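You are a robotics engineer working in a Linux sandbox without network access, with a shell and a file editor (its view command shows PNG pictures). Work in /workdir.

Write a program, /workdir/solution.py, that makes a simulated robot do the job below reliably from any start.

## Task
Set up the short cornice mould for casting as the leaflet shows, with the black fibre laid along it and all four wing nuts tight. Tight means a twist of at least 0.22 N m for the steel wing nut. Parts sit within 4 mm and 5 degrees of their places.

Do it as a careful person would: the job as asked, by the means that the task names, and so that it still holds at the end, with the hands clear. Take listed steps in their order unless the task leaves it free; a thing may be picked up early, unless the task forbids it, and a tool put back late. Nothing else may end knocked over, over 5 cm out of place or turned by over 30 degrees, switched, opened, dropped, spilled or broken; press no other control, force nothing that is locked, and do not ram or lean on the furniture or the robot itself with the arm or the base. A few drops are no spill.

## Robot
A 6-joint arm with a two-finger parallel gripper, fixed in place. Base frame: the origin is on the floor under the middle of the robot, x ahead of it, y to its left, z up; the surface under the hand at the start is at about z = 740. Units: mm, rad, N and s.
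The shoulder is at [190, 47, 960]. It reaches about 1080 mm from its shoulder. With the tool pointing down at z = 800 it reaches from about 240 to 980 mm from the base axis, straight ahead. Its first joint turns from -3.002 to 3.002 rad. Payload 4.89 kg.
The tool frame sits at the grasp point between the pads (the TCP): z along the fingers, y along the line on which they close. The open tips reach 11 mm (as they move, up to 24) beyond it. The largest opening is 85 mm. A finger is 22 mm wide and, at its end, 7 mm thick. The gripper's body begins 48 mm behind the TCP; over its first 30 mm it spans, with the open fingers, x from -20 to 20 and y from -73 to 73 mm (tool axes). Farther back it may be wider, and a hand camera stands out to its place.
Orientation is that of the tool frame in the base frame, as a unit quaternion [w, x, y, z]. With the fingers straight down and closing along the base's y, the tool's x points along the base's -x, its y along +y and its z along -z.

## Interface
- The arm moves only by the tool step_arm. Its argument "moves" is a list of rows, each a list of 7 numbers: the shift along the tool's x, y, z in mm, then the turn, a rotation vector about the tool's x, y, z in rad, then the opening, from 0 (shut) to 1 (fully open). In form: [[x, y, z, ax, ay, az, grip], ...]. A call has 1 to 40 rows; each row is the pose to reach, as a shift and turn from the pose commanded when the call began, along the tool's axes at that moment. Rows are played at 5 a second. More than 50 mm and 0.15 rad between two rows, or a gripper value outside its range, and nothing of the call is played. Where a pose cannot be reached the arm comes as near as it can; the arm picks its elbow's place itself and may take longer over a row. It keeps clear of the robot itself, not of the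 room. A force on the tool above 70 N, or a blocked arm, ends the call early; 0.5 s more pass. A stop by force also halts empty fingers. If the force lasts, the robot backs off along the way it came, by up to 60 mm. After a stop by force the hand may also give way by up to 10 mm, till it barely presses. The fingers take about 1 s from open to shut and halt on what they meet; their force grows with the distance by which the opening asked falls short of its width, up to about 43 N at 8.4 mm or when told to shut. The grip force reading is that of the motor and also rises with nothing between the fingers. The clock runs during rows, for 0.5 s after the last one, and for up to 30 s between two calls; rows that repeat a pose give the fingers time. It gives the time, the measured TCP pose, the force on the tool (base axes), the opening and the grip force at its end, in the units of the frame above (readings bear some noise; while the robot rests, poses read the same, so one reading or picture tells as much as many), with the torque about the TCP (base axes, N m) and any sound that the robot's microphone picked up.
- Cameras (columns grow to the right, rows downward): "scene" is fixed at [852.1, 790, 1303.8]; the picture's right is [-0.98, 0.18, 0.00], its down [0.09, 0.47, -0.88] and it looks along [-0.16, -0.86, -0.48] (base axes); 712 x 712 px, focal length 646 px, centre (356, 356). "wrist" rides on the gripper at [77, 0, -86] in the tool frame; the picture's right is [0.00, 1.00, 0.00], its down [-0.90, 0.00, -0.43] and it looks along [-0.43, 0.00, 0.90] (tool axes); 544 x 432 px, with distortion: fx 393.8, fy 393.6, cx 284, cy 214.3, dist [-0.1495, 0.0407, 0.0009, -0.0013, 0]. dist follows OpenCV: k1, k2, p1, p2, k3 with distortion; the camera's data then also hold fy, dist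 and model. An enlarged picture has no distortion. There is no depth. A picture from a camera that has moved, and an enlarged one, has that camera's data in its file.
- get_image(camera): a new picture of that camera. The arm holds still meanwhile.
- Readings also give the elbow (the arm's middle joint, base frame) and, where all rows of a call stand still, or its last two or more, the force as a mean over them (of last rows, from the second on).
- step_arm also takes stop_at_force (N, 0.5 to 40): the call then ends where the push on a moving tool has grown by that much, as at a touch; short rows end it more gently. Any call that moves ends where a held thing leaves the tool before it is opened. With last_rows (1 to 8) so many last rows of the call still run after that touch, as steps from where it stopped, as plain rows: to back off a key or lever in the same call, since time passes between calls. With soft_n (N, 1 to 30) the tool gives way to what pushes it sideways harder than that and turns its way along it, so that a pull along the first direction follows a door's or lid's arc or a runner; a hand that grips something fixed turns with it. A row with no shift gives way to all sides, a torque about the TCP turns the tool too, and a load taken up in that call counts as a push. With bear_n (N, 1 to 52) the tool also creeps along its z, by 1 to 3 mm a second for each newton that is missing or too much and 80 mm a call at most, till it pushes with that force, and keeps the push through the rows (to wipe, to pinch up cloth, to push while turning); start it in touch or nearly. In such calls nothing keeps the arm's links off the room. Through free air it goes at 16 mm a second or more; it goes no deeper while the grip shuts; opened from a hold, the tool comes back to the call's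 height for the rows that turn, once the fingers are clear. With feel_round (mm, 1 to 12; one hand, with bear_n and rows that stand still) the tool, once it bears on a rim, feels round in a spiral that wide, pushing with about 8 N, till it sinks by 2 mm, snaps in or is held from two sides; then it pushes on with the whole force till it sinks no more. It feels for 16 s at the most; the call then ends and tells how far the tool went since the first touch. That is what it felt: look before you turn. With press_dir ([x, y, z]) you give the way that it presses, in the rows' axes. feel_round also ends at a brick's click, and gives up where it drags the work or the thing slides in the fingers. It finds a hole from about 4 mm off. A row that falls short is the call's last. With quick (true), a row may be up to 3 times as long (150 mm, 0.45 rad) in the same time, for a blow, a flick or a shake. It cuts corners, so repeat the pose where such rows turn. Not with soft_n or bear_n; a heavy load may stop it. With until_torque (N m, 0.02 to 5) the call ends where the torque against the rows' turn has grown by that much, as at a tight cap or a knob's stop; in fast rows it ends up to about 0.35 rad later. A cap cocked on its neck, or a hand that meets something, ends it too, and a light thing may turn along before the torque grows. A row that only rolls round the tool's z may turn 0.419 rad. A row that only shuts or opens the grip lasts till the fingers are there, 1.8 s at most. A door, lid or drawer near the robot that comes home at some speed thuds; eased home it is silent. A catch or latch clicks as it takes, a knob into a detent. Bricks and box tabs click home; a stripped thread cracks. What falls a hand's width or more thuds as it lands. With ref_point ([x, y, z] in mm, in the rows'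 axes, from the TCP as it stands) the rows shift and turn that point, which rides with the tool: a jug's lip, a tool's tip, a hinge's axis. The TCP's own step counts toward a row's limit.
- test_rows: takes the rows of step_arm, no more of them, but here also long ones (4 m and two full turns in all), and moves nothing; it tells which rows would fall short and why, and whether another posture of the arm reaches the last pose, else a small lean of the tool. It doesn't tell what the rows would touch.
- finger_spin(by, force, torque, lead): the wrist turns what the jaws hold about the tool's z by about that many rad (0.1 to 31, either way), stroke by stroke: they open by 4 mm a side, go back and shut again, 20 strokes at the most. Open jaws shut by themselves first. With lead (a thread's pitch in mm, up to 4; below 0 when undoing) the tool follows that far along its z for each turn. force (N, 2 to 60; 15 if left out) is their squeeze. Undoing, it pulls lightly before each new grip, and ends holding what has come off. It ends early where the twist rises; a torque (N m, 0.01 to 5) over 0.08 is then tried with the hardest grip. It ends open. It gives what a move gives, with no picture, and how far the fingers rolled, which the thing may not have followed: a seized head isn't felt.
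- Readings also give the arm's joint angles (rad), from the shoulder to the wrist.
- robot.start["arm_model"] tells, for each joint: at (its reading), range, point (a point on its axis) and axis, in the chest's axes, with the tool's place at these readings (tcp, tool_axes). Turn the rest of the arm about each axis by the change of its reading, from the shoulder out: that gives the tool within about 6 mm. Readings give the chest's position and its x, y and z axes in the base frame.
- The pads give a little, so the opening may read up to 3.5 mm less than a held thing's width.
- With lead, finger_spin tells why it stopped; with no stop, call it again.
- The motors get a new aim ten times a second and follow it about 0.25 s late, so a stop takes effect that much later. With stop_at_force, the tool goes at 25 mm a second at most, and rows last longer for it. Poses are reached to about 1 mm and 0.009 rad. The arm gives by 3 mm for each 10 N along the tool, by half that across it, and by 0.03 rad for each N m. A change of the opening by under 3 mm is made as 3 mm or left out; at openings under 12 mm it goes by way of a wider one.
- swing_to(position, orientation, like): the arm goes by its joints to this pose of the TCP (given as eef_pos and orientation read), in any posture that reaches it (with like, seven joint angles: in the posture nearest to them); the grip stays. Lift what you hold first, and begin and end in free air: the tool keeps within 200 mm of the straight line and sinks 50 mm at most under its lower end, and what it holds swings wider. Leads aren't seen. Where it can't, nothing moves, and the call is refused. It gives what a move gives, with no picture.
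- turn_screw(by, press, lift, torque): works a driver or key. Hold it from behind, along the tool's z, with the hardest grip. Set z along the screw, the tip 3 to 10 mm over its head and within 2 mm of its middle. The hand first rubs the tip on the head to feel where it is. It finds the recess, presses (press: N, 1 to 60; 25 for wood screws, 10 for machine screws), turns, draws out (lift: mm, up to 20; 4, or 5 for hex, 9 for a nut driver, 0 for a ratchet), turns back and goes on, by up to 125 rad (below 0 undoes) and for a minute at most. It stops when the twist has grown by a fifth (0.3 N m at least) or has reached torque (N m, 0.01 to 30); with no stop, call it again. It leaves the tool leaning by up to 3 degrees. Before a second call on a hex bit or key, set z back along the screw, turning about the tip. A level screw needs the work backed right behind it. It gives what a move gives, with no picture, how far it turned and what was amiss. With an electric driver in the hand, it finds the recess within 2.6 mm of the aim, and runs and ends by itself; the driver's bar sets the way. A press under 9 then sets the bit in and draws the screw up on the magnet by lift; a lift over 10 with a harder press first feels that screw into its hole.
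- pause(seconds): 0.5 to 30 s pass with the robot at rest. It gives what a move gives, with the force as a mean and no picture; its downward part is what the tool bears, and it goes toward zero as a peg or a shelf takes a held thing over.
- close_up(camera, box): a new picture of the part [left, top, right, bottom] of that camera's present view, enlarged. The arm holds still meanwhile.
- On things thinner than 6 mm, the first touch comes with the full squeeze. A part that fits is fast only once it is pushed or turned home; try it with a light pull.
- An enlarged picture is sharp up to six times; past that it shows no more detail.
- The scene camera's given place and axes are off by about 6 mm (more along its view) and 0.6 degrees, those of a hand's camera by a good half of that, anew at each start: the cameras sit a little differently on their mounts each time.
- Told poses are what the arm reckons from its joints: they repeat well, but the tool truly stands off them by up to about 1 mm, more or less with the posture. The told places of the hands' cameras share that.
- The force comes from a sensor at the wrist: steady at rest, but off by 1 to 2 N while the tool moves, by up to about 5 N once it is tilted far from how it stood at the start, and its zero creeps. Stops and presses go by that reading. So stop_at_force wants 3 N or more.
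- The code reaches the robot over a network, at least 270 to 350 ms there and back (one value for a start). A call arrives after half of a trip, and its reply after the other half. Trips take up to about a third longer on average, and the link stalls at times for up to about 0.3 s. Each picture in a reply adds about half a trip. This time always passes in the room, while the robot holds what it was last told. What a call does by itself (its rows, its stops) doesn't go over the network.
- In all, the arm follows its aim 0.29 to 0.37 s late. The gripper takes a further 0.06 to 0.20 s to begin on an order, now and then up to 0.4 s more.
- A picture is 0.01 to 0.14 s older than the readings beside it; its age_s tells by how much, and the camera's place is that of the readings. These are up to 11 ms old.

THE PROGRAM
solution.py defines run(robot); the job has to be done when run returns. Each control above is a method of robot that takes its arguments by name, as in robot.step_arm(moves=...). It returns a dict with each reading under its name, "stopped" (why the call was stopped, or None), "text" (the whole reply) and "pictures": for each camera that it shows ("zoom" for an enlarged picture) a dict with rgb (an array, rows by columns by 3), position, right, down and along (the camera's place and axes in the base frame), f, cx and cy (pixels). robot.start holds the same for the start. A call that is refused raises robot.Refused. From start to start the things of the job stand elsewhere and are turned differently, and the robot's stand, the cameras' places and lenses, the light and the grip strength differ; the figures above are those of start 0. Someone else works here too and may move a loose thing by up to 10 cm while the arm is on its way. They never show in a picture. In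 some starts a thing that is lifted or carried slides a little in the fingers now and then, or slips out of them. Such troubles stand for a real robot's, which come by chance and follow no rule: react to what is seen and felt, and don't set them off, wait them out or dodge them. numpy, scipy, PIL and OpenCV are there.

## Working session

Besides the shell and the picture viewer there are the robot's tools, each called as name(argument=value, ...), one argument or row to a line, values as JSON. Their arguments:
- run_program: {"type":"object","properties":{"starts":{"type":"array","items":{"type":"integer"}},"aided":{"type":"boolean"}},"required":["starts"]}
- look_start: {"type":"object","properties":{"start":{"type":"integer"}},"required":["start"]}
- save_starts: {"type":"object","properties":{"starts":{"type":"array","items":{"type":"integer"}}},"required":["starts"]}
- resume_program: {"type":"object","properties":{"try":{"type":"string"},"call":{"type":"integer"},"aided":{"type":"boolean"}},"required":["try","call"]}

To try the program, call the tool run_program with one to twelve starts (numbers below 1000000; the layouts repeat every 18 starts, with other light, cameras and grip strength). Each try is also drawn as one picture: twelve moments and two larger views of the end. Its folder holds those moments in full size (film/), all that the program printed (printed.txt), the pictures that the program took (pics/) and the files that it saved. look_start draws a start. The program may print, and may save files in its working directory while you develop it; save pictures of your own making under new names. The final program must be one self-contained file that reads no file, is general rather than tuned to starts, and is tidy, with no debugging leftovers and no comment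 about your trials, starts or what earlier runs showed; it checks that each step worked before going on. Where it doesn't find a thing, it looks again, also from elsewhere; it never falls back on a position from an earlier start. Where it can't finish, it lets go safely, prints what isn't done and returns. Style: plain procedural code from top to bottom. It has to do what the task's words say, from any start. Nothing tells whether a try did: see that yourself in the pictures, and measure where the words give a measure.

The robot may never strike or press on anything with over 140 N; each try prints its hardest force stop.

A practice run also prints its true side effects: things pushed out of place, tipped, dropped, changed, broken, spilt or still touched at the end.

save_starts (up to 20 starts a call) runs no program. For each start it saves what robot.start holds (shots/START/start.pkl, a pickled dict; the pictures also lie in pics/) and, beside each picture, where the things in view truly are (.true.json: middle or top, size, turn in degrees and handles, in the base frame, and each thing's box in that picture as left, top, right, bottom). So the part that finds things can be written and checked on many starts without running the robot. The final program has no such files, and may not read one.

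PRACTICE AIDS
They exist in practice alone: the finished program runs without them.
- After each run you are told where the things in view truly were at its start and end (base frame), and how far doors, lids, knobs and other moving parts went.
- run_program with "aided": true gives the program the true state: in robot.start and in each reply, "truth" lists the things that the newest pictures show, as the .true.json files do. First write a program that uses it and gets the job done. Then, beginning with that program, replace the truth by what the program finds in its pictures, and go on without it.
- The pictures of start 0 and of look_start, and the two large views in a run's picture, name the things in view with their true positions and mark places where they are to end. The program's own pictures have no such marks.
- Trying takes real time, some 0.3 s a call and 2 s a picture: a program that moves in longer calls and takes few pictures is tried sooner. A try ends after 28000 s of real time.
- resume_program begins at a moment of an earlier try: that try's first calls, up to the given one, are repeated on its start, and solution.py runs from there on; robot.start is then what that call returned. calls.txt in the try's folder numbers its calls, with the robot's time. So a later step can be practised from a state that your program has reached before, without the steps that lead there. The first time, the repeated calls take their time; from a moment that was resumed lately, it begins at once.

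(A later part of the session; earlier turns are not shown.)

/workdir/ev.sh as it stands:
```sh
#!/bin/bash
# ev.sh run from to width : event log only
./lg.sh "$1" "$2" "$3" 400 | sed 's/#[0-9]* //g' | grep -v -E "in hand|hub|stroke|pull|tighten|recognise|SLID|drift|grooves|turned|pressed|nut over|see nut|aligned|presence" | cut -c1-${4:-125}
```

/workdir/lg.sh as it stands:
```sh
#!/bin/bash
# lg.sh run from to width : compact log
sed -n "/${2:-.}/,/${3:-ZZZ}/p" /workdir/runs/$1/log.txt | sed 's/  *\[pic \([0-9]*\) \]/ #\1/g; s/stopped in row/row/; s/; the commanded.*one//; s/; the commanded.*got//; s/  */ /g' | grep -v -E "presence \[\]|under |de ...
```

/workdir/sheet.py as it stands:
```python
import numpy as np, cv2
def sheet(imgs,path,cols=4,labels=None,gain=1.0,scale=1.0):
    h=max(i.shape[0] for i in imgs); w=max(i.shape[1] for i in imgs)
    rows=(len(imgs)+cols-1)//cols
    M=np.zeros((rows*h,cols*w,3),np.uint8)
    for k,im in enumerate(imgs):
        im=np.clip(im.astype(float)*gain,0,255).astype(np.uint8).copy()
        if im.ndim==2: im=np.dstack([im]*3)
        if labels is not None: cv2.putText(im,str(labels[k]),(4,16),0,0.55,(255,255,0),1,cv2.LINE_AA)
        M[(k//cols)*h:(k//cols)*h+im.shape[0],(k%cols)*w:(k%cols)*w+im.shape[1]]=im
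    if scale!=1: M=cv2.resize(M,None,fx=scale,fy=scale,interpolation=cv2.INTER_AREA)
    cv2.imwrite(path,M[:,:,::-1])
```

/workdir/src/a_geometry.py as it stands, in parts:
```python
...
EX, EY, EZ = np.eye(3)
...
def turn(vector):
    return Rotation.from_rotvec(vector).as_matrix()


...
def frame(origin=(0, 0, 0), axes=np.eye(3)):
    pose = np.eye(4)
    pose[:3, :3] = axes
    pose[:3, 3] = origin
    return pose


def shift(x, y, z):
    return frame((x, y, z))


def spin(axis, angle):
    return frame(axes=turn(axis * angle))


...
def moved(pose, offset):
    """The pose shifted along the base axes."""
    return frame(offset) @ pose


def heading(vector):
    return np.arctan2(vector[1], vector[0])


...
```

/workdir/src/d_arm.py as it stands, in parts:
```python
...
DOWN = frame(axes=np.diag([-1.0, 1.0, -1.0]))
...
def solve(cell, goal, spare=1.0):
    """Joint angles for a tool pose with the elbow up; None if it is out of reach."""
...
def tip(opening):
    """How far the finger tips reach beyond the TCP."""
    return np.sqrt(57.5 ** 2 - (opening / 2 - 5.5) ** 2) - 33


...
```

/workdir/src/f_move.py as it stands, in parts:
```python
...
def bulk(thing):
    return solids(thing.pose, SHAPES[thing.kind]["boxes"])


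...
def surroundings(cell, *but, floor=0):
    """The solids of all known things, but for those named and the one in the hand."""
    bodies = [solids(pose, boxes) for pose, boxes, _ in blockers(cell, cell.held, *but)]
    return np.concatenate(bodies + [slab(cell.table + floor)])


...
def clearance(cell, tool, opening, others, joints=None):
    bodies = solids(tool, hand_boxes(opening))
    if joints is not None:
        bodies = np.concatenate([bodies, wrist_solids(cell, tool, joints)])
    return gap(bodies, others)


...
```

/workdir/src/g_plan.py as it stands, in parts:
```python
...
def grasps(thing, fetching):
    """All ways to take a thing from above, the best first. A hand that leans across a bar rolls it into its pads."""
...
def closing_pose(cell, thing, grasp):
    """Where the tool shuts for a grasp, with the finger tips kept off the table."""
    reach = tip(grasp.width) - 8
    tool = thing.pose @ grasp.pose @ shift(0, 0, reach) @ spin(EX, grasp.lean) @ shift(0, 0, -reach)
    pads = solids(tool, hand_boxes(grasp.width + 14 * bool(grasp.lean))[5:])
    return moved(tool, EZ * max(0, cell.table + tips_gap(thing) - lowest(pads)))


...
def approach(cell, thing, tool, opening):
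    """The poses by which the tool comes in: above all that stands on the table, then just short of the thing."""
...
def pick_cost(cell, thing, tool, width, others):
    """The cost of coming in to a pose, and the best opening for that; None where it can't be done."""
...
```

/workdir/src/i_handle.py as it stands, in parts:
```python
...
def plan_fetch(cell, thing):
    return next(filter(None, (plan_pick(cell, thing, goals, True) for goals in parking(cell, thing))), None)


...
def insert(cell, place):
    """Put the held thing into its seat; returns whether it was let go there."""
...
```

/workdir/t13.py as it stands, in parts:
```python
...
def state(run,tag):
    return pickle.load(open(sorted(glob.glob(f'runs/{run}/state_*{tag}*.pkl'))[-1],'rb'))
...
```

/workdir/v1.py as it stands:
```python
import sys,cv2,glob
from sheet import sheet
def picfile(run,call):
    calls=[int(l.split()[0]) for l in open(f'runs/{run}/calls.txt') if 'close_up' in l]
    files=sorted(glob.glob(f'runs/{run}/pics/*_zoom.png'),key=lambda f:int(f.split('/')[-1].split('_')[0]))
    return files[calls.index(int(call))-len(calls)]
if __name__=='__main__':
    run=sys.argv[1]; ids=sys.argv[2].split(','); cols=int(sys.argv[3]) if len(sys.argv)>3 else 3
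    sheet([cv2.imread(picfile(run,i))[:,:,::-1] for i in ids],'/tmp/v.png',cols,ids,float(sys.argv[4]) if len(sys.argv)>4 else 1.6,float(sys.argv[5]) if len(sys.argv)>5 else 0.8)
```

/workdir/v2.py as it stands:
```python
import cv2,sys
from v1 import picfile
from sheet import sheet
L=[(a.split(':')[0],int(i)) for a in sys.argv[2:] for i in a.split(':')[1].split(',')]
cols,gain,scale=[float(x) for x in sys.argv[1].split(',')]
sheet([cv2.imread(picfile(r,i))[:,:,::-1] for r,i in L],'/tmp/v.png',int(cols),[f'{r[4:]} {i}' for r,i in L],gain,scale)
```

run_program(
  starts=[120,121,122,123,124,125,126,127,128,129,130,131],
)

```text
start 120: the program ran to its end; ended at 1626 s after 836 calls; force stops 0; side effects: none; picture: runs/040_start120/film.png
truly, at the start (base frame, mm): green side rule middle [430.0, -310.0, 767.0], turned 50.0 degrees; red end stop middle [665.0, -145.0, 764.0], turned -161.0 degrees; pine lath middle [368.0, -569.0, 750.0], turned -52.0 degrees; blue bridge middle [724.0, -507.0, 755.0], turned -53.0 degrees; green side rule middle [515.0, -325.0, 767.0], turned -135.0 degrees; red end stop middle [834.0, 53.0, 764.0], turned 175.0 degrees; pine lath middle [347.0, -622.0, 750.0], turned -45.0 degrees; blue bridge middle [887.0, -224.0, 755.0], turned 32.0 degrees; fibre wad middle [871.0, -76.0, 749.0], turned 138.0 degrees; fibre wad middle [815.0, -279.0, 749.0], turned -28.0 degrees; fibre wad middle [732.0, -46.0, 749.0], turned 95.0 degrees; brass pin middle [455.0, -784.0, 763.0], turned -152.0 degrees; brass pin middle [593.0, -697.0, 763.0], turned 118.0 degrees; brass pin middle [600.0, -618.0, 763.0], turned 163.0 degrees; brass pin middle [283.0, -811.0, 763.0], turned 19.0 degrees; steel wing nut middle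 [244.0, -584.0, 748.0], turned -129.0 degrees
truly, at the end (base frame, mm): green side rule middle [542.0, -400.0, 785.0], turned 45.0 degrees; red end stop middle [706.0, -342.0, 782.0], turned -135.0 degrees; pine lath middle [566.0, -425.0, 804.0], turned -135.0 degrees; blue bridge middle [559.0, -487.0, 815.0], turned -135.0 degrees; green side rule middle [647.0, -506.0, 785.0], turned -135.0 degrees; red end stop middle [484.0, -565.0, 782.0], turned 45.0 degrees; pine lath middle [624.0, -482.0, 804.0], turned 45.0 degrees; blue bridge middle [629.0, -419.0, 815.0], turned 45.0 degrees; fibre wad middle [522.0, -523.0, 799.0], turned -135.0 degrees; fibre wad middle [664.0, -382.0, 799.0], turned -135.0 degrees; fibre wad middle [593.0, -453.0, 799.0], turned -136.0 degrees; brass pin middle [573.0, -500.0, 820.0], turned 121.0 degrees; brass pin middle [642.0, -433.0, 820.0], turned 123.0 degrees; brass pin middle [545.0, -472.0, 820.0], turned -162.0 degrees; brass pin middle [614.0, -404.0, 820.0], turned -27.0 degrees; steel wing nut middle [465.0, -476.0, 809.0], turned -64.0 degrees

The mould is set up.

start 121: the program ran to its end; ended at 1768 s after 932 calls; force stops 0; side effects: none; picture: runs/040_start121/film.png
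truly, at the start (base frame, mm): green side rule middle [319.0, 481.0, 767.0], turned 131.0 degrees; red end stop middle [68.0, 793.0, 764.0], turned 6.0 degrees; pine lath middle [629.0, 424.0, 750.0], turned 45.0 degrees; blue bridge middle [397.0, 808.0, 757.0], turned -64.0 degrees; green side rule middle [389.0, 529.0, 767.0], turned -43.0 degrees; red end stop middle [241.0, 719.0, 764.0], turned 122.0 degrees; pine lath middle [653.0, 400.0, 750.0], turned 45.0 degrees; blue bridge middle [320.0, 915.0, 755.0], turned 77.0 degrees; fibre wad middle [162.0, 729.0, 749.0], turned -127.0 degrees; fibre wad middle [232.0, 841.0, 749.0], turned -130.0 degrees; fibre wad middle [135.0, 879.0, 749.0], turned 140.0 degrees; brass pin middle [653.0, 618.0, 763.0], turned 142.0 degrees; brass pin middle [712.0, 263.0, 763.0], turned 4.0 degrees; brass pin middle [879.0, 540.0, 763.0], turned 35.0 degrees; brass pin middle [763.0, 270.0, 763.0], turned -160.0 degrees; steel wing nut middle [605.0, 217.0, 748.0], turned -9.0 degrees
truly, at the end (base frame, mm): green side rule middle [541.0, 682.0, 785.0], turned -45.0 degrees; red end stop middle [600.0, 519.0, 782.0], turned -45.0 degrees; pine lath middle [460.0, 601.0, 804.0], turned 135.0 degrees; blue bridge middle [452.0, 664.0, 815.0], turned -45.0 degrees; green side rule middle [436.0, 576.0, 785.0], turned 135.0 degrees; red end stop middle [378.0, 740.0, 782.0], turned -45.0 degrees; pine lath middle [519.0, 657.0, 804.0], turned -45.0 degrees; blue bridge middle [524.0, 595.0, 815.0], turned 135.0 degrees; fibre wad middle [417.0, 701.0, 799.0], turned -46.0 degrees; fibre wad middle [558.0, 559.0, 799.0], turned -46.0 degrees; fibre wad middle [489.0, 628.0, 799.0], turned -44.0 degrees; brass pin middle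 [510.0, 581.0, 820.0], turned 158.0 degrees; brass pin middle [467.0, 677.0, 820.0], turned 81.0 degrees; brass pin middle [538.0, 608.0, 820.0], turned 117.0 degrees; brass pin middle [438.0, 649.0, 820.0], turned 160.0 degrees; steel wing nut middle [359.0, 653.0, 809.0], turned 58.0 degrees
LOST lath 0.0 [245.8 -45.8  67. ]
The mould is set up.

start 122: the program ran to its end; ended at 1626 s after 842 calls; force stops 0; side effects: none; picture: runs/040_start122/film.png
truly, at the start (base frame, mm): green side rule middle [456.0, -130.0, 767.0], turned 44.0 degrees; red end stop middle [638.0, -22.0, 764.0], turned -137.0 degrees; pine lath middle [365.0, -445.0, 750.0], turned -47.0 degrees; blue bridge middle [800.0, -188.0, 755.0], turned 42.0 degrees; green side rule middle [467.0, -242.0, 767.0], turned -137.0 degrees; red end stop middle [699.0, 41.0, 764.0], turned 88.0 degrees; pine lath middle [305.0, -462.0, 750.0], turned -44.0 degrees; blue bridge middle [815.0, -102.0, 755.0], turned -149.0 degrees; fibre wad middle [877.0, -15.0, 749.0], turned -166.0 degrees; fibre wad middle [1012.0, -202.0, 749.0], turned -21.0 degrees; fibre wad middle [909.0, 87.0, 749.0], turned -20.0 degrees; brass pin middle [649.0, -452.0, 763.0], turned 27.0 degrees; brass pin middle [565.0, -711.0, 763.0], turned -112.0 degrees; brass pin middle [440.0, -464.0, 763.0], turned 35.0 degrees; brass pin middle [278.0, -612.0, 763.0], turned -180.0 degrees; steel wing nut middle [210.0, -566.0, 748.0], turned 33.0 degrees
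truly, at the end (base frame, mm): green side rule middle [647.0, -364.0, 785.0], turned -135.0 degrees; red end stop middle [706.0, -200.0, 782.0], turned -135.0 degrees; pine lath middle [567.0, -280.0, 804.0], turned 45.0 degrees; blue bridge middle [559.0, -346.0, 815.0], turned 45.0 degrees; green side rule middle [542.0, -258.0, 785.0], turned 45.0 degrees; red end stop middle [483.0, -421.0, 782.0], turned 45.0 degrees; pine lath middle [623.0, -339.0, 804.0], turned -135.0 degrees; blue bridge middle [631.0, -276.0, 815.0], turned 45.0 degrees; fibre wad middle [665.0, -240.0, 799.0], turned -136.0 degrees; fibre wad middle [521.0, -383.0, 799.0], turned -135.0 degrees; fibre wad middle [594.0, -310.0, 799.0], turned -136.0 degrees; brass pin middle [617.0, -261.0, 820.0], turned 66.0 degrees; brass pin middle [646.0, -290.0, 820.0], turned -70.0 degrees; brass pin middle [545.0, -331.0, 820.0], turned -48.0 degrees; brass pin middle [573.0, -360.0, 820.0], turned -101.0 degrees; steel wing nut middle [465.0, -335.0, 809.0], turned -53.0 degrees

The mould is set up.

start 123: the program ran to its end; ended at 1621 s after 825 calls; force stops 0; side effects: none; picture: runs/040_start123/film.png
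truly, at the start (base frame, mm): green side rule middle [304.0, 428.0, 767.0], turned 134.0 degrees; red end stop middle [178.0, 648.0, 764.0], turned 165.0 degrees; pine lath middle [597.0, 381.0, 750.0], turned 45.0 degrees; blue bridge middle [322.0, 794.0, 755.0], turned -56.0 degrees; green side rule middle [367.0, 480.0, 767.0], turned -46.0 degrees; red end stop middle [118.0, 868.0, 764.0], turned -128.0 degrees; pine lath middle [626.0, 349.0, 750.0], turned 45.0 degrees; blue bridge middle [281.0, 891.0, 755.0], turned -44.0 degrees; fibre wad middle [230.0, 969.0, 749.0], turned 67.0 degrees; fibre wad middle [99.0, 763.0, 749.0], turned 5.0 degrees; fibre wad middle [9.0, 820.0, 749.0], turned -149.0 degrees; brass pin middle [701.0, 616.0, 763.0], turned -112.0 degrees; brass pin middle [817.0, 460.0, 763.0], turned -165.0 degrees; brass pin middle [744.0, 179.0, 763.0], turned 109.0 degrees; brass pin middle [748.0, 412.0, 763.0], turned 88.0 degrees; steel wing nut middle [547.0, 191.0, 748.0], turned -18.0 degrees
truly, at the end (base frame, mm): green side rule middle [505.0, 647.0, 785.0], turned -45.0 degrees; red end stop middle [341.0, 705.0, 782.0], turned -45.0 degrees; pine lath middle [422.0, 566.0, 804.0], turned 135.0 degrees; blue bridge middle [488.0, 559.0, 815.0], turned -45.0 degrees; green side rule middle [400.0, 541.0, 785.0], turned 135.0 degrees; red end stop middle [563.0, 482.0, 782.0], turned 135.0 degrees; pine lath middle [481.0, 623.0, 804.0], turned -45.0 degrees; blue bridge middle [417.0, 629.0, 815.0], turned 135.0 degrees; fibre wad middle [524.0, 522.0, 799.0], turned -45.0 degrees; fibre wad middle [452.0, 594.0, 799.0], turned -46.0 degrees; fibre wad middle [382.0, 665.0, 799.0], turned -46.0 degrees; brass pin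 middle [403.0, 614.0, 820.0], turned 179.0 degrees; brass pin middle [502.0, 573.0, 820.0], turned -6.0 degrees; brass pin middle [431.0, 642.0, 820.0], turned -179.0 degrees; brass pin middle [474.0, 545.0, 820.0], turned -17.0 degrees; steel wing nut middle [324.0, 618.0, 809.0], turned 54.0 degrees

The mould is set up.

start 124: the program ran to its end; ended at 1649 s after 881 calls; force stops 0; side effects: none; picture: runs/040_start124/film.png
truly, at the start (base frame, mm): green side rule middle [476.0, 110.0, 767.0], turned 90.0 degrees; red end stop middle [466.0, 476.0, 764.0], turned 162.0 degrees; pine lath middle [635.0, -95.0, 750.0], turned 0.0 degrees; blue bridge middle [736.0, 416.0, 755.0], turned 77.0 degrees; green side rule middle [541.0, 149.0, 767.0], turned -87.0 degrees; red end stop middle [767.0, 637.0, 764.0], turned -74.0 degrees; pine lath middle [835.0, -112.0, 750.0], turned -89.0 degrees; blue bridge middle [539.0, 368.0, 755.0], turned 93.0 degrees; fibre wad middle [556.0, 674.0, 749.0], turned -30.0 degrees; fibre wad middle [781.0, 548.0, 749.0], turned 139.0 degrees; fibre wad middle [669.0, 522.0, 749.0], turned -172.0 degrees; brass pin middle [567.0, -205.0, 763.0], turned 38.0 degrees; brass pin middle [475.0, -311.0, 763.0], turned 168.0 degrees; brass pin middle [702.0, -136.0, 763.0], turned -149.0 degrees; brass pin middle [539.0, -154.0, 763.0], turned -67.0 degrees; steel wing nut middle [651.0, -165.0, 748.0], turned -77.0 degrees
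truly, at the end (base frame, mm): green side rule middle [615.0, 150.0, 785.0], turned 90.0 degrees; red end stop middle [688.0, 307.0, 782.0], turned -90.0 degrees; pine lath middle [647.0, 150.0, 804.0], turned 90.0 degrees; blue bridge middle [690.0, 200.0, 815.0], turned 90.0 degrees; green side rule middle [765.0, 150.0, 785.0], turned -90.0 degrees; red end stop middle [689.0, -8.0, 782.0], turned 90.0 degrees; pine lath middle [729.0, 149.0, 804.0], turned -90.0 degrees; blue bridge middle [690.0, 99.0, 815.0], turned 91.0 degrees; fibre wad middle [690.0, 150.0, 799.0], turned -92.0 degrees; fibre wad middle [689.0, 50.0, 799.0], turned -89.0 degrees; fibre wad middle [690.0, 250.0, 799.0], turned -91.0 degrees; brass pin middle [670.0, 200.0, 820.0], turned 45.0 degrees; brass pin middle [709.0, 99.0, 820.0], turned -74.0 degrees; brass pin middle [670.0, 99.0, 820.0], turned -178.0 degrees; brass pin middle [710.0, 200.0, 820.0], turned -64.0 degrees; steel wing nut middle [616.0, 42.0, 809.0], turned -10.0 degrees

The mould is set up.

start 125: the program ran to its end; ended at 1757 s after 905 calls; force stops 0; side effects: none; picture: runs/040_start125/film.png
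truly, at the start (base frame, mm): green side rule middle [276.0, -376.0, 767.0], turned 47.0 degrees; red end stop middle [535.0, -238.0, 764.0], turned -129.0 degrees; pine lath middle [272.0, -672.0, 750.0], turned -43.0 degrees; blue bridge middle [669.0, -378.0, 755.0], turned -127.0 degrees; green side rule middle [350.0, -407.0, 767.0], turned -142.0 degrees; red end stop middle [599.0, -140.0, 764.0], turned -33.0 degrees; pine lath middle [266.0, -756.0, 750.0], turned 139.0 degrees; blue bridge middle [682.0, -326.0, 755.0], turned -135.0 degrees; fibre wad middle [861.0, -192.0, 749.0], turned 143.0 degrees; fibre wad middle [797.0, -296.0, 749.0], turned -59.0 degrees; fibre wad middle [701.0, -238.0, 749.0], turned -32.0 degrees; brass pin middle [-39.0, -806.0, 763.0], turned -179.0 degrees; brass pin middle [66.0, -759.0, 763.0], turned 176.0 degrees; brass pin middle [428.0, -730.0, 763.0], turned -108.0 degrees; brass pin middle [36.0, -708.0, 763.0], turned -148.0 degrees; steel wing nut middle [348.0, -938.0, 748.0], turned -33.0 degrees
truly, at the end (base frame, mm): green side rule middle [400.0, -471.0, 785.0], turned 45.0 degrees; red end stop middle [565.0, -412.0, 782.0], turned -135.0 degrees; pine lath middle [425.0, -494.0, 804.0], turned 45.0 degrees; blue bridge middle [417.0, -558.0, 815.0], turned 45.0 degrees; green side rule middle [506.0, -576.0, 785.0], turned -135.0 degrees; red end stop middle [343.0, -635.0, 782.0], turned -135.0 degrees; pine lath middle [483.0, -552.0, 804.0], turned -135.0 degrees; blue bridge middle [488.0, -487.0, 815.0], turned -135.0 degrees; fibre wad middle [383.0, -594.0, 799.0], turned -136.0 degrees; fibre wad middle [452.0, -524.0, 799.0], turned -134.0 degrees; fibre wad middle [523.0, -453.0,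 799.0], turned -135.0 degrees; brass pin middle [403.0, -543.0, 820.0], turned -161.0 degrees; brass pin middle [503.0, -500.0, 820.0], turned 5.0 degrees; brass pin middle [474.0, -474.0, 820.0], turned -154.0 degrees; brass pin middle [432.0, -572.0, 820.0], turned -43.0 degrees; steel wing nut middle [324.0, -547.0, 809.0], turned -80.0 degrees

The mould is set up.

start 126: the program ran to its end; ended at 1387 s after 674 calls; force stops 0; side effects: none; picture: runs/040_start126/film.png
truly, at the start (base frame, mm): green side rule middle [578.0, -10.0, 767.0], turned 46.0 degrees; red end stop middle [740.0, 8.0, 764.0], turned -44.0 degrees; pine lath middle [534.0, -322.0, 750.0], turned -48.0 degrees; blue bridge middle [937.0, -19.0, 755.0], turned -145.0 degrees; green side rule middle [612.0, -62.0, 767.0], turned -136.0 degrees; red end stop middle [773.0, 132.0, 764.0], turned 50.0 degrees; pine lath middle [474.0, -331.0, 750.0], turned -42.0 degrees; blue bridge middle [987.0, 34.0, 755.0], turned -132.0 degrees; fibre wad middle [862.0, 157.0, 749.0], turned 118.0 degrees; fibre wad middle [972.0, 219.0, 749.0], turned 163.0 degrees; fibre wad middle [1112.0, -5.0, 749.0], turned 122.0 degrees; brass pin middle [549.0, -464.0, 763.0], turned 54.0 degrees; brass pin middle [681.0, -515.0, 763.0], turned -123.0 degrees; brass pin middle [422.0, -153.0, 763.0], turned -71.0 degrees; brass pin middle [746.0, -354.0, 763.0], turned 59.0 degrees; steel wing nut middle [359.0, -333.0, 748.0], turned 60.0 degrees
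truly, at the end (base frame, mm): green side rule middle [789.0, -223.0, 785.0], turned -135.0 degrees; red end stop middle [626.0, -281.0, 782.0], turned -135.0 degrees; pine lath middle [534.0, -322.0, 750.0], turned -48.0 degrees; blue bridge middle [937.0, -19.0, 755.0], turned -145.0 degrees; green side rule middle [683.0, -116.0, 785.0], turned 45.0 degrees; red end stop middle [848.0, -60.0, 782.0], turned -135.0 degrees; pine lath middle [474.0, -331.0, 750.0], turned -42.0 degrees; blue bridge middle [446.0, -615.0, 755.0], turned -90.0 degrees; fibre wad middle [806.0, -100.0, 799.0], turned -136.0 degrees; fibre wad middle [736.0, -169.0, 799.0], turned -134.0 degrees; fibre wad middle [1126.0, -12.0, 749.0], turned 164.0 degrees; brass pin middle [549.0, -464.0, 763.0], turned 54.0 degrees; brass pin middle [681.0, -515.0, 763.0], turned -123.0 degrees; brass pin middle [422.0, -153.0, 763.0], turned -71.0 degrees; brass pin middle [746.0, -354.0, 763.0], turned 59.0 degrees; steel wing nut middle [864.0, -146.0, 809.0], turned 171.0 degrees
LOST wad 25.5 [-382.2  150.1   67.4]
FAILED right fibre wad
FAILED right fibre wad
FAILED right fibre wad
Not done: right fibre wad, far lath, near lath, left bridge, right bridge, far left pin, near left pin, far right pin, n

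start 127: the program ran to its end; ended at 1857 s after 967 calls; force stops 0; side effects: none; picture: runs/040_start127/film.png
truly, at the start (base frame, mm): green side rule middle [284.0, 514.0, 767.0], turned 131.0 degrees; red end stop middle [142.0, 709.0, 764.0], turned -39.0 degrees; pine lath middle [654.0, 405.0, 750.0], turned 35.0 degrees; blue bridge middle [360.0, 863.0, 755.0], turned -45.0 degrees; green side rule middle [329.0, 598.0, 767.0], turned -44.0 degrees; red end stop middle [465.0, 823.0, 764.0], turned -120.0 degrees; pine lath middle [628.0, 466.0, 750.0], turned -134.0 degrees; blue bridge middle [308.0, 859.0, 755.0], turned -44.0 degrees; fibre wad middle [78.0, 896.0, 749.0], turned 43.0 degrees; fibre wad middle [276.0, 926.0, 749.0], turned 153.0 degrees; fibre wad middle [167.0, 842.0, 749.0], turned 163.0 degrees; brass pin middle [909.0, 590.0, 763.0], turned -111.0 degrees; brass pin middle [689.0, 167.0, 763.0], turned 45.0 degrees; brass pin middle [662.0, 214.0, 763.0], turned 64.0 degrees; brass pin middle [750.0, 408.0, 763.0], turned 172.0 degrees; steel wing nut middle [674.0, 297.0, 748.0], turned -134.0 degrees
truly, at the end (base frame, mm): green side rule middle [540.0, 683.0, 785.0], turned -45.0 degrees; red end stop middle [378.0, 743.0, 782.0], turned 135.0 degrees; pine lath middle [518.0, 659.0, 804.0], turned 135.0 degrees; blue bridge middle [524.0, 595.0, 815.0], turned -45.0 degrees; green side rule middle [435.0, 577.0, 785.0], turned 135.0 degrees; red end stop middle [599.0, 519.0, 782.0], turned 135.0 degrees; pine lath middle [461.0, 600.0, 804.0], turned 135.0 degrees; blue bridge middle [452.0, 665.0, 815.0], turned 135.0 degrees; fibre wad middle [559.0, 559.0, 799.0], turned -45.0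 degrees; fibre wad middle [489.0, 629.0, 799.0], turned -45.0 degrees; fibre wad middle [418.0, 701.0, 799.0], turned -46.0 degrees; brass pin middle [510.0, 581.0, 820.0], turned -34.0 degrees; brass pin middle [438.0, 651.0, 820.0], turned 143.0 degrees; brass pin middle [467.0, 680.0, 820.0], turned 112.0 degrees; brass pin middle [539.0, 609.0, 820.0], turned -114.0 degrees; steel wing nut middle [617.0, 606.0, 809.0], turned 38.0 degrees
LOST nut 0.0 [444.   17.8 157.5]
LOST bridge 0.0 [-289.3   34.3   67.9]
The mould is set up.

start 128: the program ran to its end; ended at 1885 s after 944 calls; force stops 0; side effects: none; picture: runs/040_start128/film.png
truly, at the start (base frame, mm): green side rule middle [570.0, -85.0, 767.0], turned 49.0 degrees; red end stop middle [854.0, 186.0, 764.0], turned -44.0 degrees; pine lath middle [522.0, -382.0, 750.0], turned -42.0 degrees; blue bridge middle [925.0, -245.0, 755.0], turned 149.0 degrees; green side rule middle [632.0, -138.0, 767.0], turned -133.0 degrees; red end stop middle [814.0, 35.0, 764.0], turned 6.0 degrees; pine lath middle [479.0, -414.0, 750.0], turned -48.0 degrees; blue bridge middle [1079.0, -60.0, 755.0], turned 120.0 degrees; fibre wad middle [890.0, 125.0, 749.0], turned 18.0 degrees; fibre wad middle [1025.0, 91.0, 749.0], turned -157.0 degrees; fibre wad middle [973.0, 4.0, 749.0], turned -8.0 degrees; brass pin middle [299.0, -340.0, 763.0], turned -143.0 degrees; brass pin middle [696.0, -574.0, 763.0], turned 178.0 degrees; brass pin middle [455.0, -447.0, 763.0], turned 19.0 degrees; brass pin middle [474.0, -612.0, 763.0], turned -85.0 degrees; steel wing nut middle [396.0, -428.0, 748.0], turned 169.0 degrees
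truly, at the end (base frame, mm): green side rule middle [682.0, -188.0, 785.0], turned 45.0 degrees; red end stop middle [624.0, -352.0, 782.0], turned -135.0 degrees; pine lath middle [763.0, -270.0, 804.0], turned -135.0 degrees; blue bridge middle [700.0, -275.0, 815.0], turned 45.0 degrees; green side rule middle [788.0, -293.0, 785.0], turned -135.0 degrees; red end stop middle [845.0, -129.0, 782.0], turned -135.0 degrees; pine lath middle [705.0, -212.0, 804.0], turned 45.0 degrees; blue bridge middle [770.0, -206.0, 815.0], turned -135.0 degrees; fibre wad middle [736.0, -241.0, 799.0], turned -136.0 degrees; fibre wad middle [666.0, -310.0, 799.0], turned -135.0 degrees; fibre wad middle [806.0, -169.0, 799.0], turned -136.0 degrees; brass pin middle [713.0, -289.0, 820.0], turned 5.0 degrees; brass pin middle [756.0, -191.0, 820.0], turned 133.0 degrees; brass pin middle [686.0, -260.0, 820.0], turned 101.0 degrees; brass pin middle [783.0, -220.0, 820.0], turned 178.0 degrees; steel wing nut middle [606.0, -264.0, 809.0], turned 138.0 degrees

The mould is set up.

start 129: the program ran to its end; ended at 1687 s after 876 calls; force stops 0; side effects: none; picture: runs/040_start129/film.png
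truly, at the start (base frame, mm): green side rule middle [511.0, 241.0, 767.0], turned 90.0 degrees; red end stop middle [574.0, 463.0, 764.0], turned -101.0 degrees; pine lath middle [685.0, -45.0, 750.0], turned 0.0 degrees; blue bridge middle [824.0, 455.0, 755.0], turned -81.0 degrees; green side rule middle [569.0, 213.0, 767.0], turned -90.0 degrees; red end stop middle [562.0, 536.0, 764.0], turned 73.0 degrees; pine lath middle [779.0, -98.0, 750.0], turned 5.0 degrees; blue bridge middle [763.0, 502.0, 755.0], turned -90.0 degrees; fibre wad middle [605.0, 685.0, 749.0], turned -141.0 degrees; fibre wad middle [811.0, 606.0, 749.0], turned 53.0 degrees; fibre wad middle [712.0, 617.0, 749.0], turned 62.0 degrees; brass pin middle [556.0, -128.0, 763.0], turned 0.0 degrees; brass pin middle [708.0, -235.0, 763.0], turned 179.0 degrees; brass pin middle [900.0, 185.0, 763.0], turned 81.0 degrees; brass pin middle [668.0, -314.0, 763.0], turned -130.0 degrees; steel wing nut middle [619.0, -201.0, 748.0], turned -121.0 degrees
truly, at the end (base frame, mm): green side rule middle [665.0, 199.0, 785.0], turned 90.0 degrees; red end stop middle [742.0, 43.0, 782.0], turned -90.0 degrees; pine lath middle [700.0, 199.0, 804.0], turned -90.0 degrees; blue bridge middle [739.0, 149.0, 815.0], turned -90.0 degrees; green side rule middle [815.0, 200.0, 785.0], turned -90.0 degrees; red end stop middle [740.0, 356.0, 782.0], turned 91.0 degrees; pine lath middle [782.0, 200.0, 804.0], turned -90.0 degrees; blue bridge middle [740.0, 249.0, 815.0], turned 90.0 degrees; fibre wad middle [740.0, 300.0, 799.0], turned -91.0 degrees; fibre wad middle [740.0, 100.0, 799.0], turned -91.0 degrees; fibre wad middle [740.0, 199.0, 799.0], turned -89.0 degrees; brass pin middle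 [719.0, 149.0, 820.0], turned -6.0 degrees; brass pin middle [758.0, 148.0, 820.0], turned -83.0 degrees; brass pin middle [759.0, 249.0, 820.0], turned 106.0 degrees; brass pin middle [720.0, 249.0, 820.0], turned 139.0 degrees; steel wing nut middle [666.0, 308.0, 809.0], turned -160.0 degrees

The mould is set up.

start 130: the program ran to its end; ended at 1745 s after 887 calls; force stops 0; side effects: none; picture: runs/040_start130/film.png
truly, at the start (base frame, mm): green side rule middle [531.0, -63.0, 767.0], turned 46.0 degrees; red end stop middle [768.0, 52.0, 764.0], turned -179.0 degrees; pine lath middle [453.0, -375.0, 750.0], turned -45.0 degrees; blue bridge middle [868.0, -75.0, 755.0], turned -131.0 degrees; green side rule middle [552.0, -167.0, 767.0], turned -135.0 degrees; red end stop middle [825.0, -97.0, 764.0], turned -141.0 degrees; pine lath middle [396.0, -397.0, 750.0], turned -45.0 degrees; blue bridge middle [919.0, -29.0, 755.0], turned -136.0 degrees; fibre wad middle [934.0, 97.0, 749.0], turned -78.0 degrees; fibre wad middle [733.0, 161.0, 749.0], turned 74.0 degrees; fibre wad middle [1068.0, -37.0, 749.0], turned 91.0 degrees; brass pin middle [414.0, -475.0, 763.0], turned -154.0 degrees; brass pin middle [615.0, -624.0, 763.0], turned 73.0 degrees; brass pin middle [562.0, -668.0, 763.0], turned -156.0 degrees; brass pin middle [256.0, -453.0, 763.0], turned -9.0 degrees; steel wing nut middle [683.0, -483.0, 748.0], turned 73.0 degrees
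truly, at the end (base frame, mm): green side rule middle [718.0, -293.0, 785.0], turned -135.0 degrees; red end stop middle [777.0, -129.0, 782.0], turned -135.0 degrees; pine lath middle [636.0, -212.0, 804.0], turned -135.0 degrees; blue bridge middle [630.0, -276.0, 815.0], turned -135.0 degrees; green side rule middle [611.0, -187.0, 785.0], turned 45.0 degrees; red end stop middle [555.0, -352.0, 782.0], turned -135.0 degrees; pine lath middle [693.0, -271.0, 804.0], turned 45.0 degrees; blue bridge middle [699.0, -205.0, 815.0], turned -134.0 degrees; fibre wad middle [665.0, -241.0, 799.0], turned -136.0 degrees; fibre wad middle [593.0, -311.0, 799.0], turned -134.0 degrees; fibre wad middle [735.0, -171.0, 799.0], turned -136.0 degrees; brass pin middle [616.0, -263.0, 820.0], turned -76.0 degrees; brass pin middle [713.0, -219.0, 820.0], turned 118.0 degrees; brass pin middle [644.0, -290.0, 820.0], turned -111.0 degrees; brass pin middle [685.0, -190.0, 820.0], turned 36.0 degrees; steel wing nut middle [536.0, -264.0, 809.0], turned 136.0 degrees

The mould is set up.

start 131: the program ran to its end; ended at 1787 s after 925 calls; force stops 0; side effects: none; picture: runs/040_start131/film.png
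truly, at the start (base frame, mm): green side rule middle [400.0, 480.0, 767.0], turned 136.0 degrees; red end stop middle [536.0, 867.0, 764.0], turned -120.0 degrees; pine lath middle [699.0, 417.0, 750.0], turned 49.0 degrees; blue bridge middle [398.0, 822.0, 755.0], turned -45.0 degrees; green side rule middle [471.0, 492.0, 767.0], turned -48.0 degrees; red end stop middle [293.0, 716.0, 764.0], turned -173.0 degrees; pine lath middle [728.0, 382.0, 750.0], turned 45.0 degrees; blue bridge middle [399.0, 903.0, 755.0], turned -42.0 degrees; fibre wad middle [177.0, 779.0, 749.0], turned -2.0 degrees; fibre wad middle [106.0, 892.0, 749.0], turned -118.0 degrees; fibre wad middle [289.0, 922.0, 749.0], turned 2.0 degrees; brass pin middle [545.0, 333.0, 763.0], turned -38.0 degrees; brass pin middle [755.0, 298.0, 763.0], turned 170.0 degrees; brass pin middle [787.0, 259.0, 763.0], turned 35.0 degrees; brass pin middle [721.0, 624.0, 763.0], turned -171.0 degrees; steel wing nut middle [756.0, 242.0, 748.0], turned -42.0 degrees
truly, at the end (base frame, mm): green side rule middle [612.0, 682.0, 785.0], turned -45.0 degrees; red end stop middle [670.0, 519.0, 782.0], turned 135.0 degrees; pine lath middle [529.0, 600.0, 804.0], turned -44.0 degrees; blue bridge middle [523.0, 664.0, 815.0], turned -45.0 degrees; green side rule middle [506.0, 576.0, 785.0], turned 135.0 degrees; red end stop middle [447.0, 739.0, 782.0], turned 135.0 degrees; pine lath middle [588.0, 657.0, 804.0], turned 136.0 degrees; blue bridge middle [595.0, 594.0, 815.0], turned -45.0 degrees; fibre wad middle [489.0, 700.0, 799.0], turned -46.0 degrees; fibre wad middle [629.0, 559.0, 799.0], turned -45.0 degrees; fibre wad middle [560.0, 629.0, 799.0], turned -46.0 degrees; brass pin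 middle [537.0, 678.0, 820.0], turned 61.0 degrees; brass pin middle [608.0, 608.0, 820.0], turned -56.0 degrees; brass pin middle [509.0, 649.0, 820.0], turned 167.0 degrees; brass pin middle [581.0, 579.0, 820.0], turned -160.0 degrees; steel wing nut middle [430.0, 653.0, 809.0], turned 59.0 degrees

The mould is set up.
```

```bash
cd /workdir && ./lg.sh 040_start126 "leaflet" "== far_side" 150 | grep -v -E "found|grooves" | head -50; ./ev.sh 040_start126 "== right_fibre" ZZZ 130 | head -20
```

```text
 #28 #30 #32 #34 #36 #38 #40 #42 #44 #46leaflet [ 15. 198. -18.] 1.0
 fetch bridge True
 pick bridge cost 1.4 at [-322.1 34.2 -17.5] open 38 lean 0.0 G [-3. 0. 39.4] [ 0.2 0. -1. ]
 #49 refit bridge 0.98 [-0.5 -0.2 0.4] [ 0. -0.1 0.7]
 down True [-0. 0.2 -0. ] [-0.3 0.9 0.5]
 shut 18.0 27.9 [-0.3 0.8 0.5]
 #56 in hand bridge 1.0 [-0.4 0.4 0.6] [-7.8 1.7 -0.3] w 18.0
 #59 in hand bridge 0.98 [ 0.1 0. -0. ] [-0.6 -0.2 -0.3] w 18.0
 #61 in hand bridge 0.97 [-0. -0. 0.] [ 0.5 0.7 -0.3] w 18.0
 lower 0.3 [-0.9 0.6 1.5] [ 0.1 -0.2 0.3] [-0. -0. 0.] True
 fetch wad True
 pick wad cost 24.2 at [-383. 150.1 -18.1] open 67.07386998827664 lean 0.0 G [ 6.8 10.1 25.8] [-0.5 -0.5 -0.8]
 #69 refit wad 0.82 [0.2 0.2 0.3] [-0.1 0.3 2.6]
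 down True [ 0.5 -0.3 -0.2] [-1.4 0.9 0.1]
 shut 32.6 17.1 [-1.9 1.3 2.3]
 #74 in hand wad 0.56 [-0. -0.1 0.8] [ 5.6 22.3 28.9] w 32.6
 in hand wad 0.55 [ 0.1 -0.1 1. ] [ 3.8 20.6 39.7] w 32.6
 LOST wad 25.5 [-382.2 150.1 67.4]
 look again wad
 #79 #81 #83 suspect [-386.8 154.5 -2. ] 0.73
 #85 #87 #89 recognise wad [(1.17, 0.79), (0.95, 0.63), (0.99, 0.67), (1.11, 0.73), (0.69, 0.5), (0.89, 0.66), (0.71, 0.5), (0.8, 0.56)]
 seen 0.79 [-387.9 164.2 -16.6] up [-0.05, 0.01, 1.0] yaw -61
== far_side_rule call 89 t=196 cpu=31
== right_fibre_wad call 673 t=1376 cpu=42
 fetch wad False
 fetch wad False
FAILED right fibre wad
== right_fibre_wad call 673 t=1376 cpu=45
 fetch wad False
 fetch wad False
FAILED right fibre wad
== right_fibre_wad call 673 t=1376 cpu=48
 fetch wad False
 fetch wad False
FAILED right fibre wad
Not done: right fibre wad, far lath, near lath, left bridge, right bridge, far left pin, near left pin, far right pin, near right 
```

```bash
cd /workdir && ls runs/040_start126 | head -40 | tr '\n' ' '; grep -c "" runs/040_start126/log.txt; grep -h -E "REACH|STUCK|refused|route short" runs/040_*/log.txt | cut -c1-120 | head
```

```text
calls.txt film film.png log.txt pics printed.txt solution.py state_0089_far_side_rule.pkl state_0108_near_side_rule.pkl state_0129_far_left_wing_nut.pkl state_0246_far_right_wing_nut.pkl state_0357_near_left_wing_nut.pkl state_0462_near_right_wing_nut.pkl state_0576_left_end_stop.pkl state_0603_right_end_stop.pkl state_0625_left_fibre_wad.pkl state_0648_middle_fibre_wad.pkl state_0673_right_fibre_wad.pkl 364
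    REACH 38.9 0.01 [ 0.6  1.6  0.   0.3  2.5 -0.2]
```

```bash
cd /workdir && grep -l "REACH" runs/040_*/log.txt; grep -B6 -A6 "REACH" runs/040_start126/log.txt runs/040_start128/log.txt -h | sed 's/  */ /g' | cut -c1-140; cat > /tmp/p.py <<'E'
import sys; sys.path.insert(0,'/workdir')
from t13 import *
for tag in ('far_side_rule','right_fibre'):
    cell,places,n=state('040_start126',tag)
    w=max([t for t in cell.things if t.kind=='wad'],key=lambda t:t.pose[0,3])
    t=time.time(); p=plan_fetch(cell,w); print(tag,w.pose[:3,3],np.degrees(heading(w.pose[:3,0])),p and (p.cost,p.grasp.width,p.opening,p.grasp.pose[:3,2]),time.time()-t)
    why={}
    others=surroundings(cell,w,floor=-3)[:-1]
    for gr in grasps(w,True):
        tool=closing_pose(cell,w,gr); j=solve(cell,tool)
        if j is None: k='reach'
        elif clearance(cell,tool,gr.width+5,others,j)<0.8:
            k='clear:'+','.join(sorted({o.kind for o in cell.things if o is not w and clearance(cell,tool,gr.width+5,bulk(o),j)<0.8}))
        elif any(solve(cell,q,0.3) is None for q in (*approach(cell,w,tool,gr.width),moved(tool,15*EZ))): k='approach'
        elif not pick_cost(cell,w,tool,gr.width,others): k='other'
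        else: k='ok'
        why[k]=why.get(k,0)+1
    print(why)
E
python3 /tmp/p.py
```

```text
runs/040_start129/log.txt
far_side_rule [1126.29  -10.44  741.49] 164.49186544561667 None 1.4015717506408691
{'reach': 790, 'clear:bed': 2}
right_fibre [1126.29  -10.44  741.49] 164.49186544561667 None 1.564284324645996
{'reach': 790, 'clear:bed,nut,rule,stop,wad': 1, 'clear:bed,rule,stop,wad': 1}
```

```bash
cd /workdir && python3 v2.py 3,1.3,0.7 040_start126:68,69,74,85,87,89; grep -h -A4 "fetch wad True" runs/03[45]_*/log.txt | sed 's/  */ /g' | grep -E "pick|shut" | cut -c1-140 | head -14
```

```text
 pick wad cost 20.6 at [-383. 149.4 -18.1] open 85.0 lean 0.0 G [ 1.1 10.4 21.9] [-0.2 -0.6 -0.8]
 pick wad cost 20.6 at [-382.7 149.8 -17.9] open 85.0 lean 0.0 G [ 1.1 10.4 21.9] [-0.2 -0.6 -0.8]
 pick wad cost 20.6 at [-382.6 149.9 -17.7] open 85.0 lean 0.0 G [ 1.1 10.4 21.9] [-0.2 -0.6 -0.8]
 pick wad cost 20.6 at [-383. 149.7 -17.9] open 85.0 lean 0.0 G [ 1.1 10.4 21.9] [-0.2 -0.6 -0.8]
 pick wad cost 20.6 at [-383.3 149.5 -17.6] open 85.0 lean 0.0 G [ 1.1 10.4 21.9] [-0.2 -0.6 -0.8]
 pick wad cost 12.9 at [-398.3 15.9 -17.6] open 85.0 lean 0.0 G [-0.5 -2.3 19.9] [ 0. 0.2 -1. ]
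 pick wad cost 20.6 at [-383.4 149.3 -17.9] open 85.0 lean 0.0 G [ 1.1 10.4 21.9] [-0.2 -0.6 -0.8]
 pick wad cost 13.3 at [-359.8 59.9 -17.4] open 82.78408550316166 lean 0.0 G [-0.5 0.9 19.9] [ 0. -0.2 -1. ]
 pick wad cost 12.9 at [-397.8 15.6 -17.8] open 85.0 lean 0.0 G [-0.5 -2.3 19.9] [ 0. 0.2 -1. ]
 pick wad cost 14.4 at [-481.6 101.7 -17.6] open 85.0 lean 0.0 G [-0.5 -6.6 21.6] [ 0. 0.6 -0.8]
 pick wad cost 13.9 at [-369.9 166.5 -17.8] open 85.0 lean 0.0 G [-0.5 -5.3 21.6] [ 0. 0.5 -0.9]
 pick wad cost 16.4 at [-504.1 115.1 -17.3] open 63.01638778830816 lean 0.0 G [-13.7 -3.6 26.2] [ 0.6 0.3 -0.8]
 pick wad cost 14.3 at [-374.2 199.1 -17.7] open 85.0 lean 0.0 G [-0.5 -6.6 21.6] [-0. 0.6 -0.8]
```

```bash
cd /workdir && grep -B7 -A7 "REACH" runs/040_start129/log.txt | sed 's/  */ /g' | cut -c1-130; cat > /tmp/p.py <<'E'
import sys; sys.path.insert(0,'/workdir')
from t13 import *
cell,places,n=state('040_start126','far_side_rule')
w=max([t for t in cell.things if t.kind=='wad'],key=lambda t:t.pose[0,3])
others=surroundings(cell,w,floor=-3)[:-1]
print(cell.links,cell.pivots[0],cell.limits.T)
out=heading(w.pose[:3,3]-cell.pivots[0])
for tilt in (20,30,40,50,60,70):
    row=[]
    for az in (-60,-45,-30,-15,0,15,30,45):
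        best='   -  '
        for d in range(40,-60,-5):
            ok=False
            for half in (0,np.pi):
                R=spin(EZ,out+np.radians(az))@spin(EY,-np.radians(tilt))@DOWN@spin(EZ,half)
                tipp=w.pose[:3,3]+turn(EZ*out)@EX*d+EZ*(2+11*np.sin(np.radians(tilt)))
                tool=frame(tipp)@R@shift(0,0,-tip(40)); j=solve(cell,tool)
                if j is not None and clearance(cell,tool,45,others,j)>0.8: ok=True
            if ok: best=f'{d:5d} '; break
        row.append(best)
    print(tilt,''.join(row))
E
python3 /tmp/p.py
```

```text
 [pic 434 ] in hand nut 0.93 [0. 1.7 0.7] [-17.4 -4.2 -1.5] w 40.8
 in hand nut 0.93 [-0. 0.3 0.1] [-16.3 -4.4 -1.5] w 40.8
 depth error -2.0579172981591967
 [pic 437 ] in hand nut 1.0 [-0. -0.1 -0.1] [-18.1 -4.9 -1.5] w 40.8
 [pic 439 ] in hand nut 0.97 [-0. 0. -0.] [-2.5 -1.2 0. ] w 40.8
 [pic 441 ] in hand nut 1.0 [-0. -0. 0.] [-1.6 -0.8 -0.3] w 40.8
 lower 0.3 [-0.2 -0. 0.1] [ 0.9 -0.2 -2.1] [-0.3 0.1 -0.1] False
 REACH 38.9 0.01 [ 0.6 1.6 0. 0.3 2.5 -0.2]
 pick nut cost 2.1 at [-140.9 -75.2 42. ] open 61 lean 0.0 G [ 0. 0. 29.5] [ 0. 0. -1.]
 [pic 446 ] presence []
 [pic 447 ] refit nut 0.99 [-0.2 0.2 0.4] [ -0. 0.1 -15.6]
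 down True [0. 0. 0.4] [ 0.5 -1.3 1.1]
 shut 40.8 43.3 [ 0.5 -1.3 1.2]
 [pic 451 ] in hand nut 0.99 [-0.1 -0.6 1. ] [ 9.4 -0.5 -0.3] w 40.8
 in hand nut 0.99 [-0.1 -0.1 0.2] [10.2 -0.6 -0.4] w 40.8
(np.float64(425.0405821633876), np.float64(391.9636386392915), np.float64(133.97576339060026), np.float64(100.02846243515097), np.float64(242.13208635182278)) [ 60.    -0.09 960.  ] [[-2.97 -1.66  0.03 -1.15 -2.97 -3.05]
 [ 2.97  1.95  2.86  4.76  2.97  3.05]]
20    -     -     -     -     -     -     -     -  
30    -     -    -50   -35   -30   -35   -45    -  
40    -    -55   -30   -15    -5   -10   -25   -45 
50    -    -50    -     -     -     -     -    -35 
60    -     -     -     -     -     -     -     -  
70    -     -     -     -     -     -     -     -  
```

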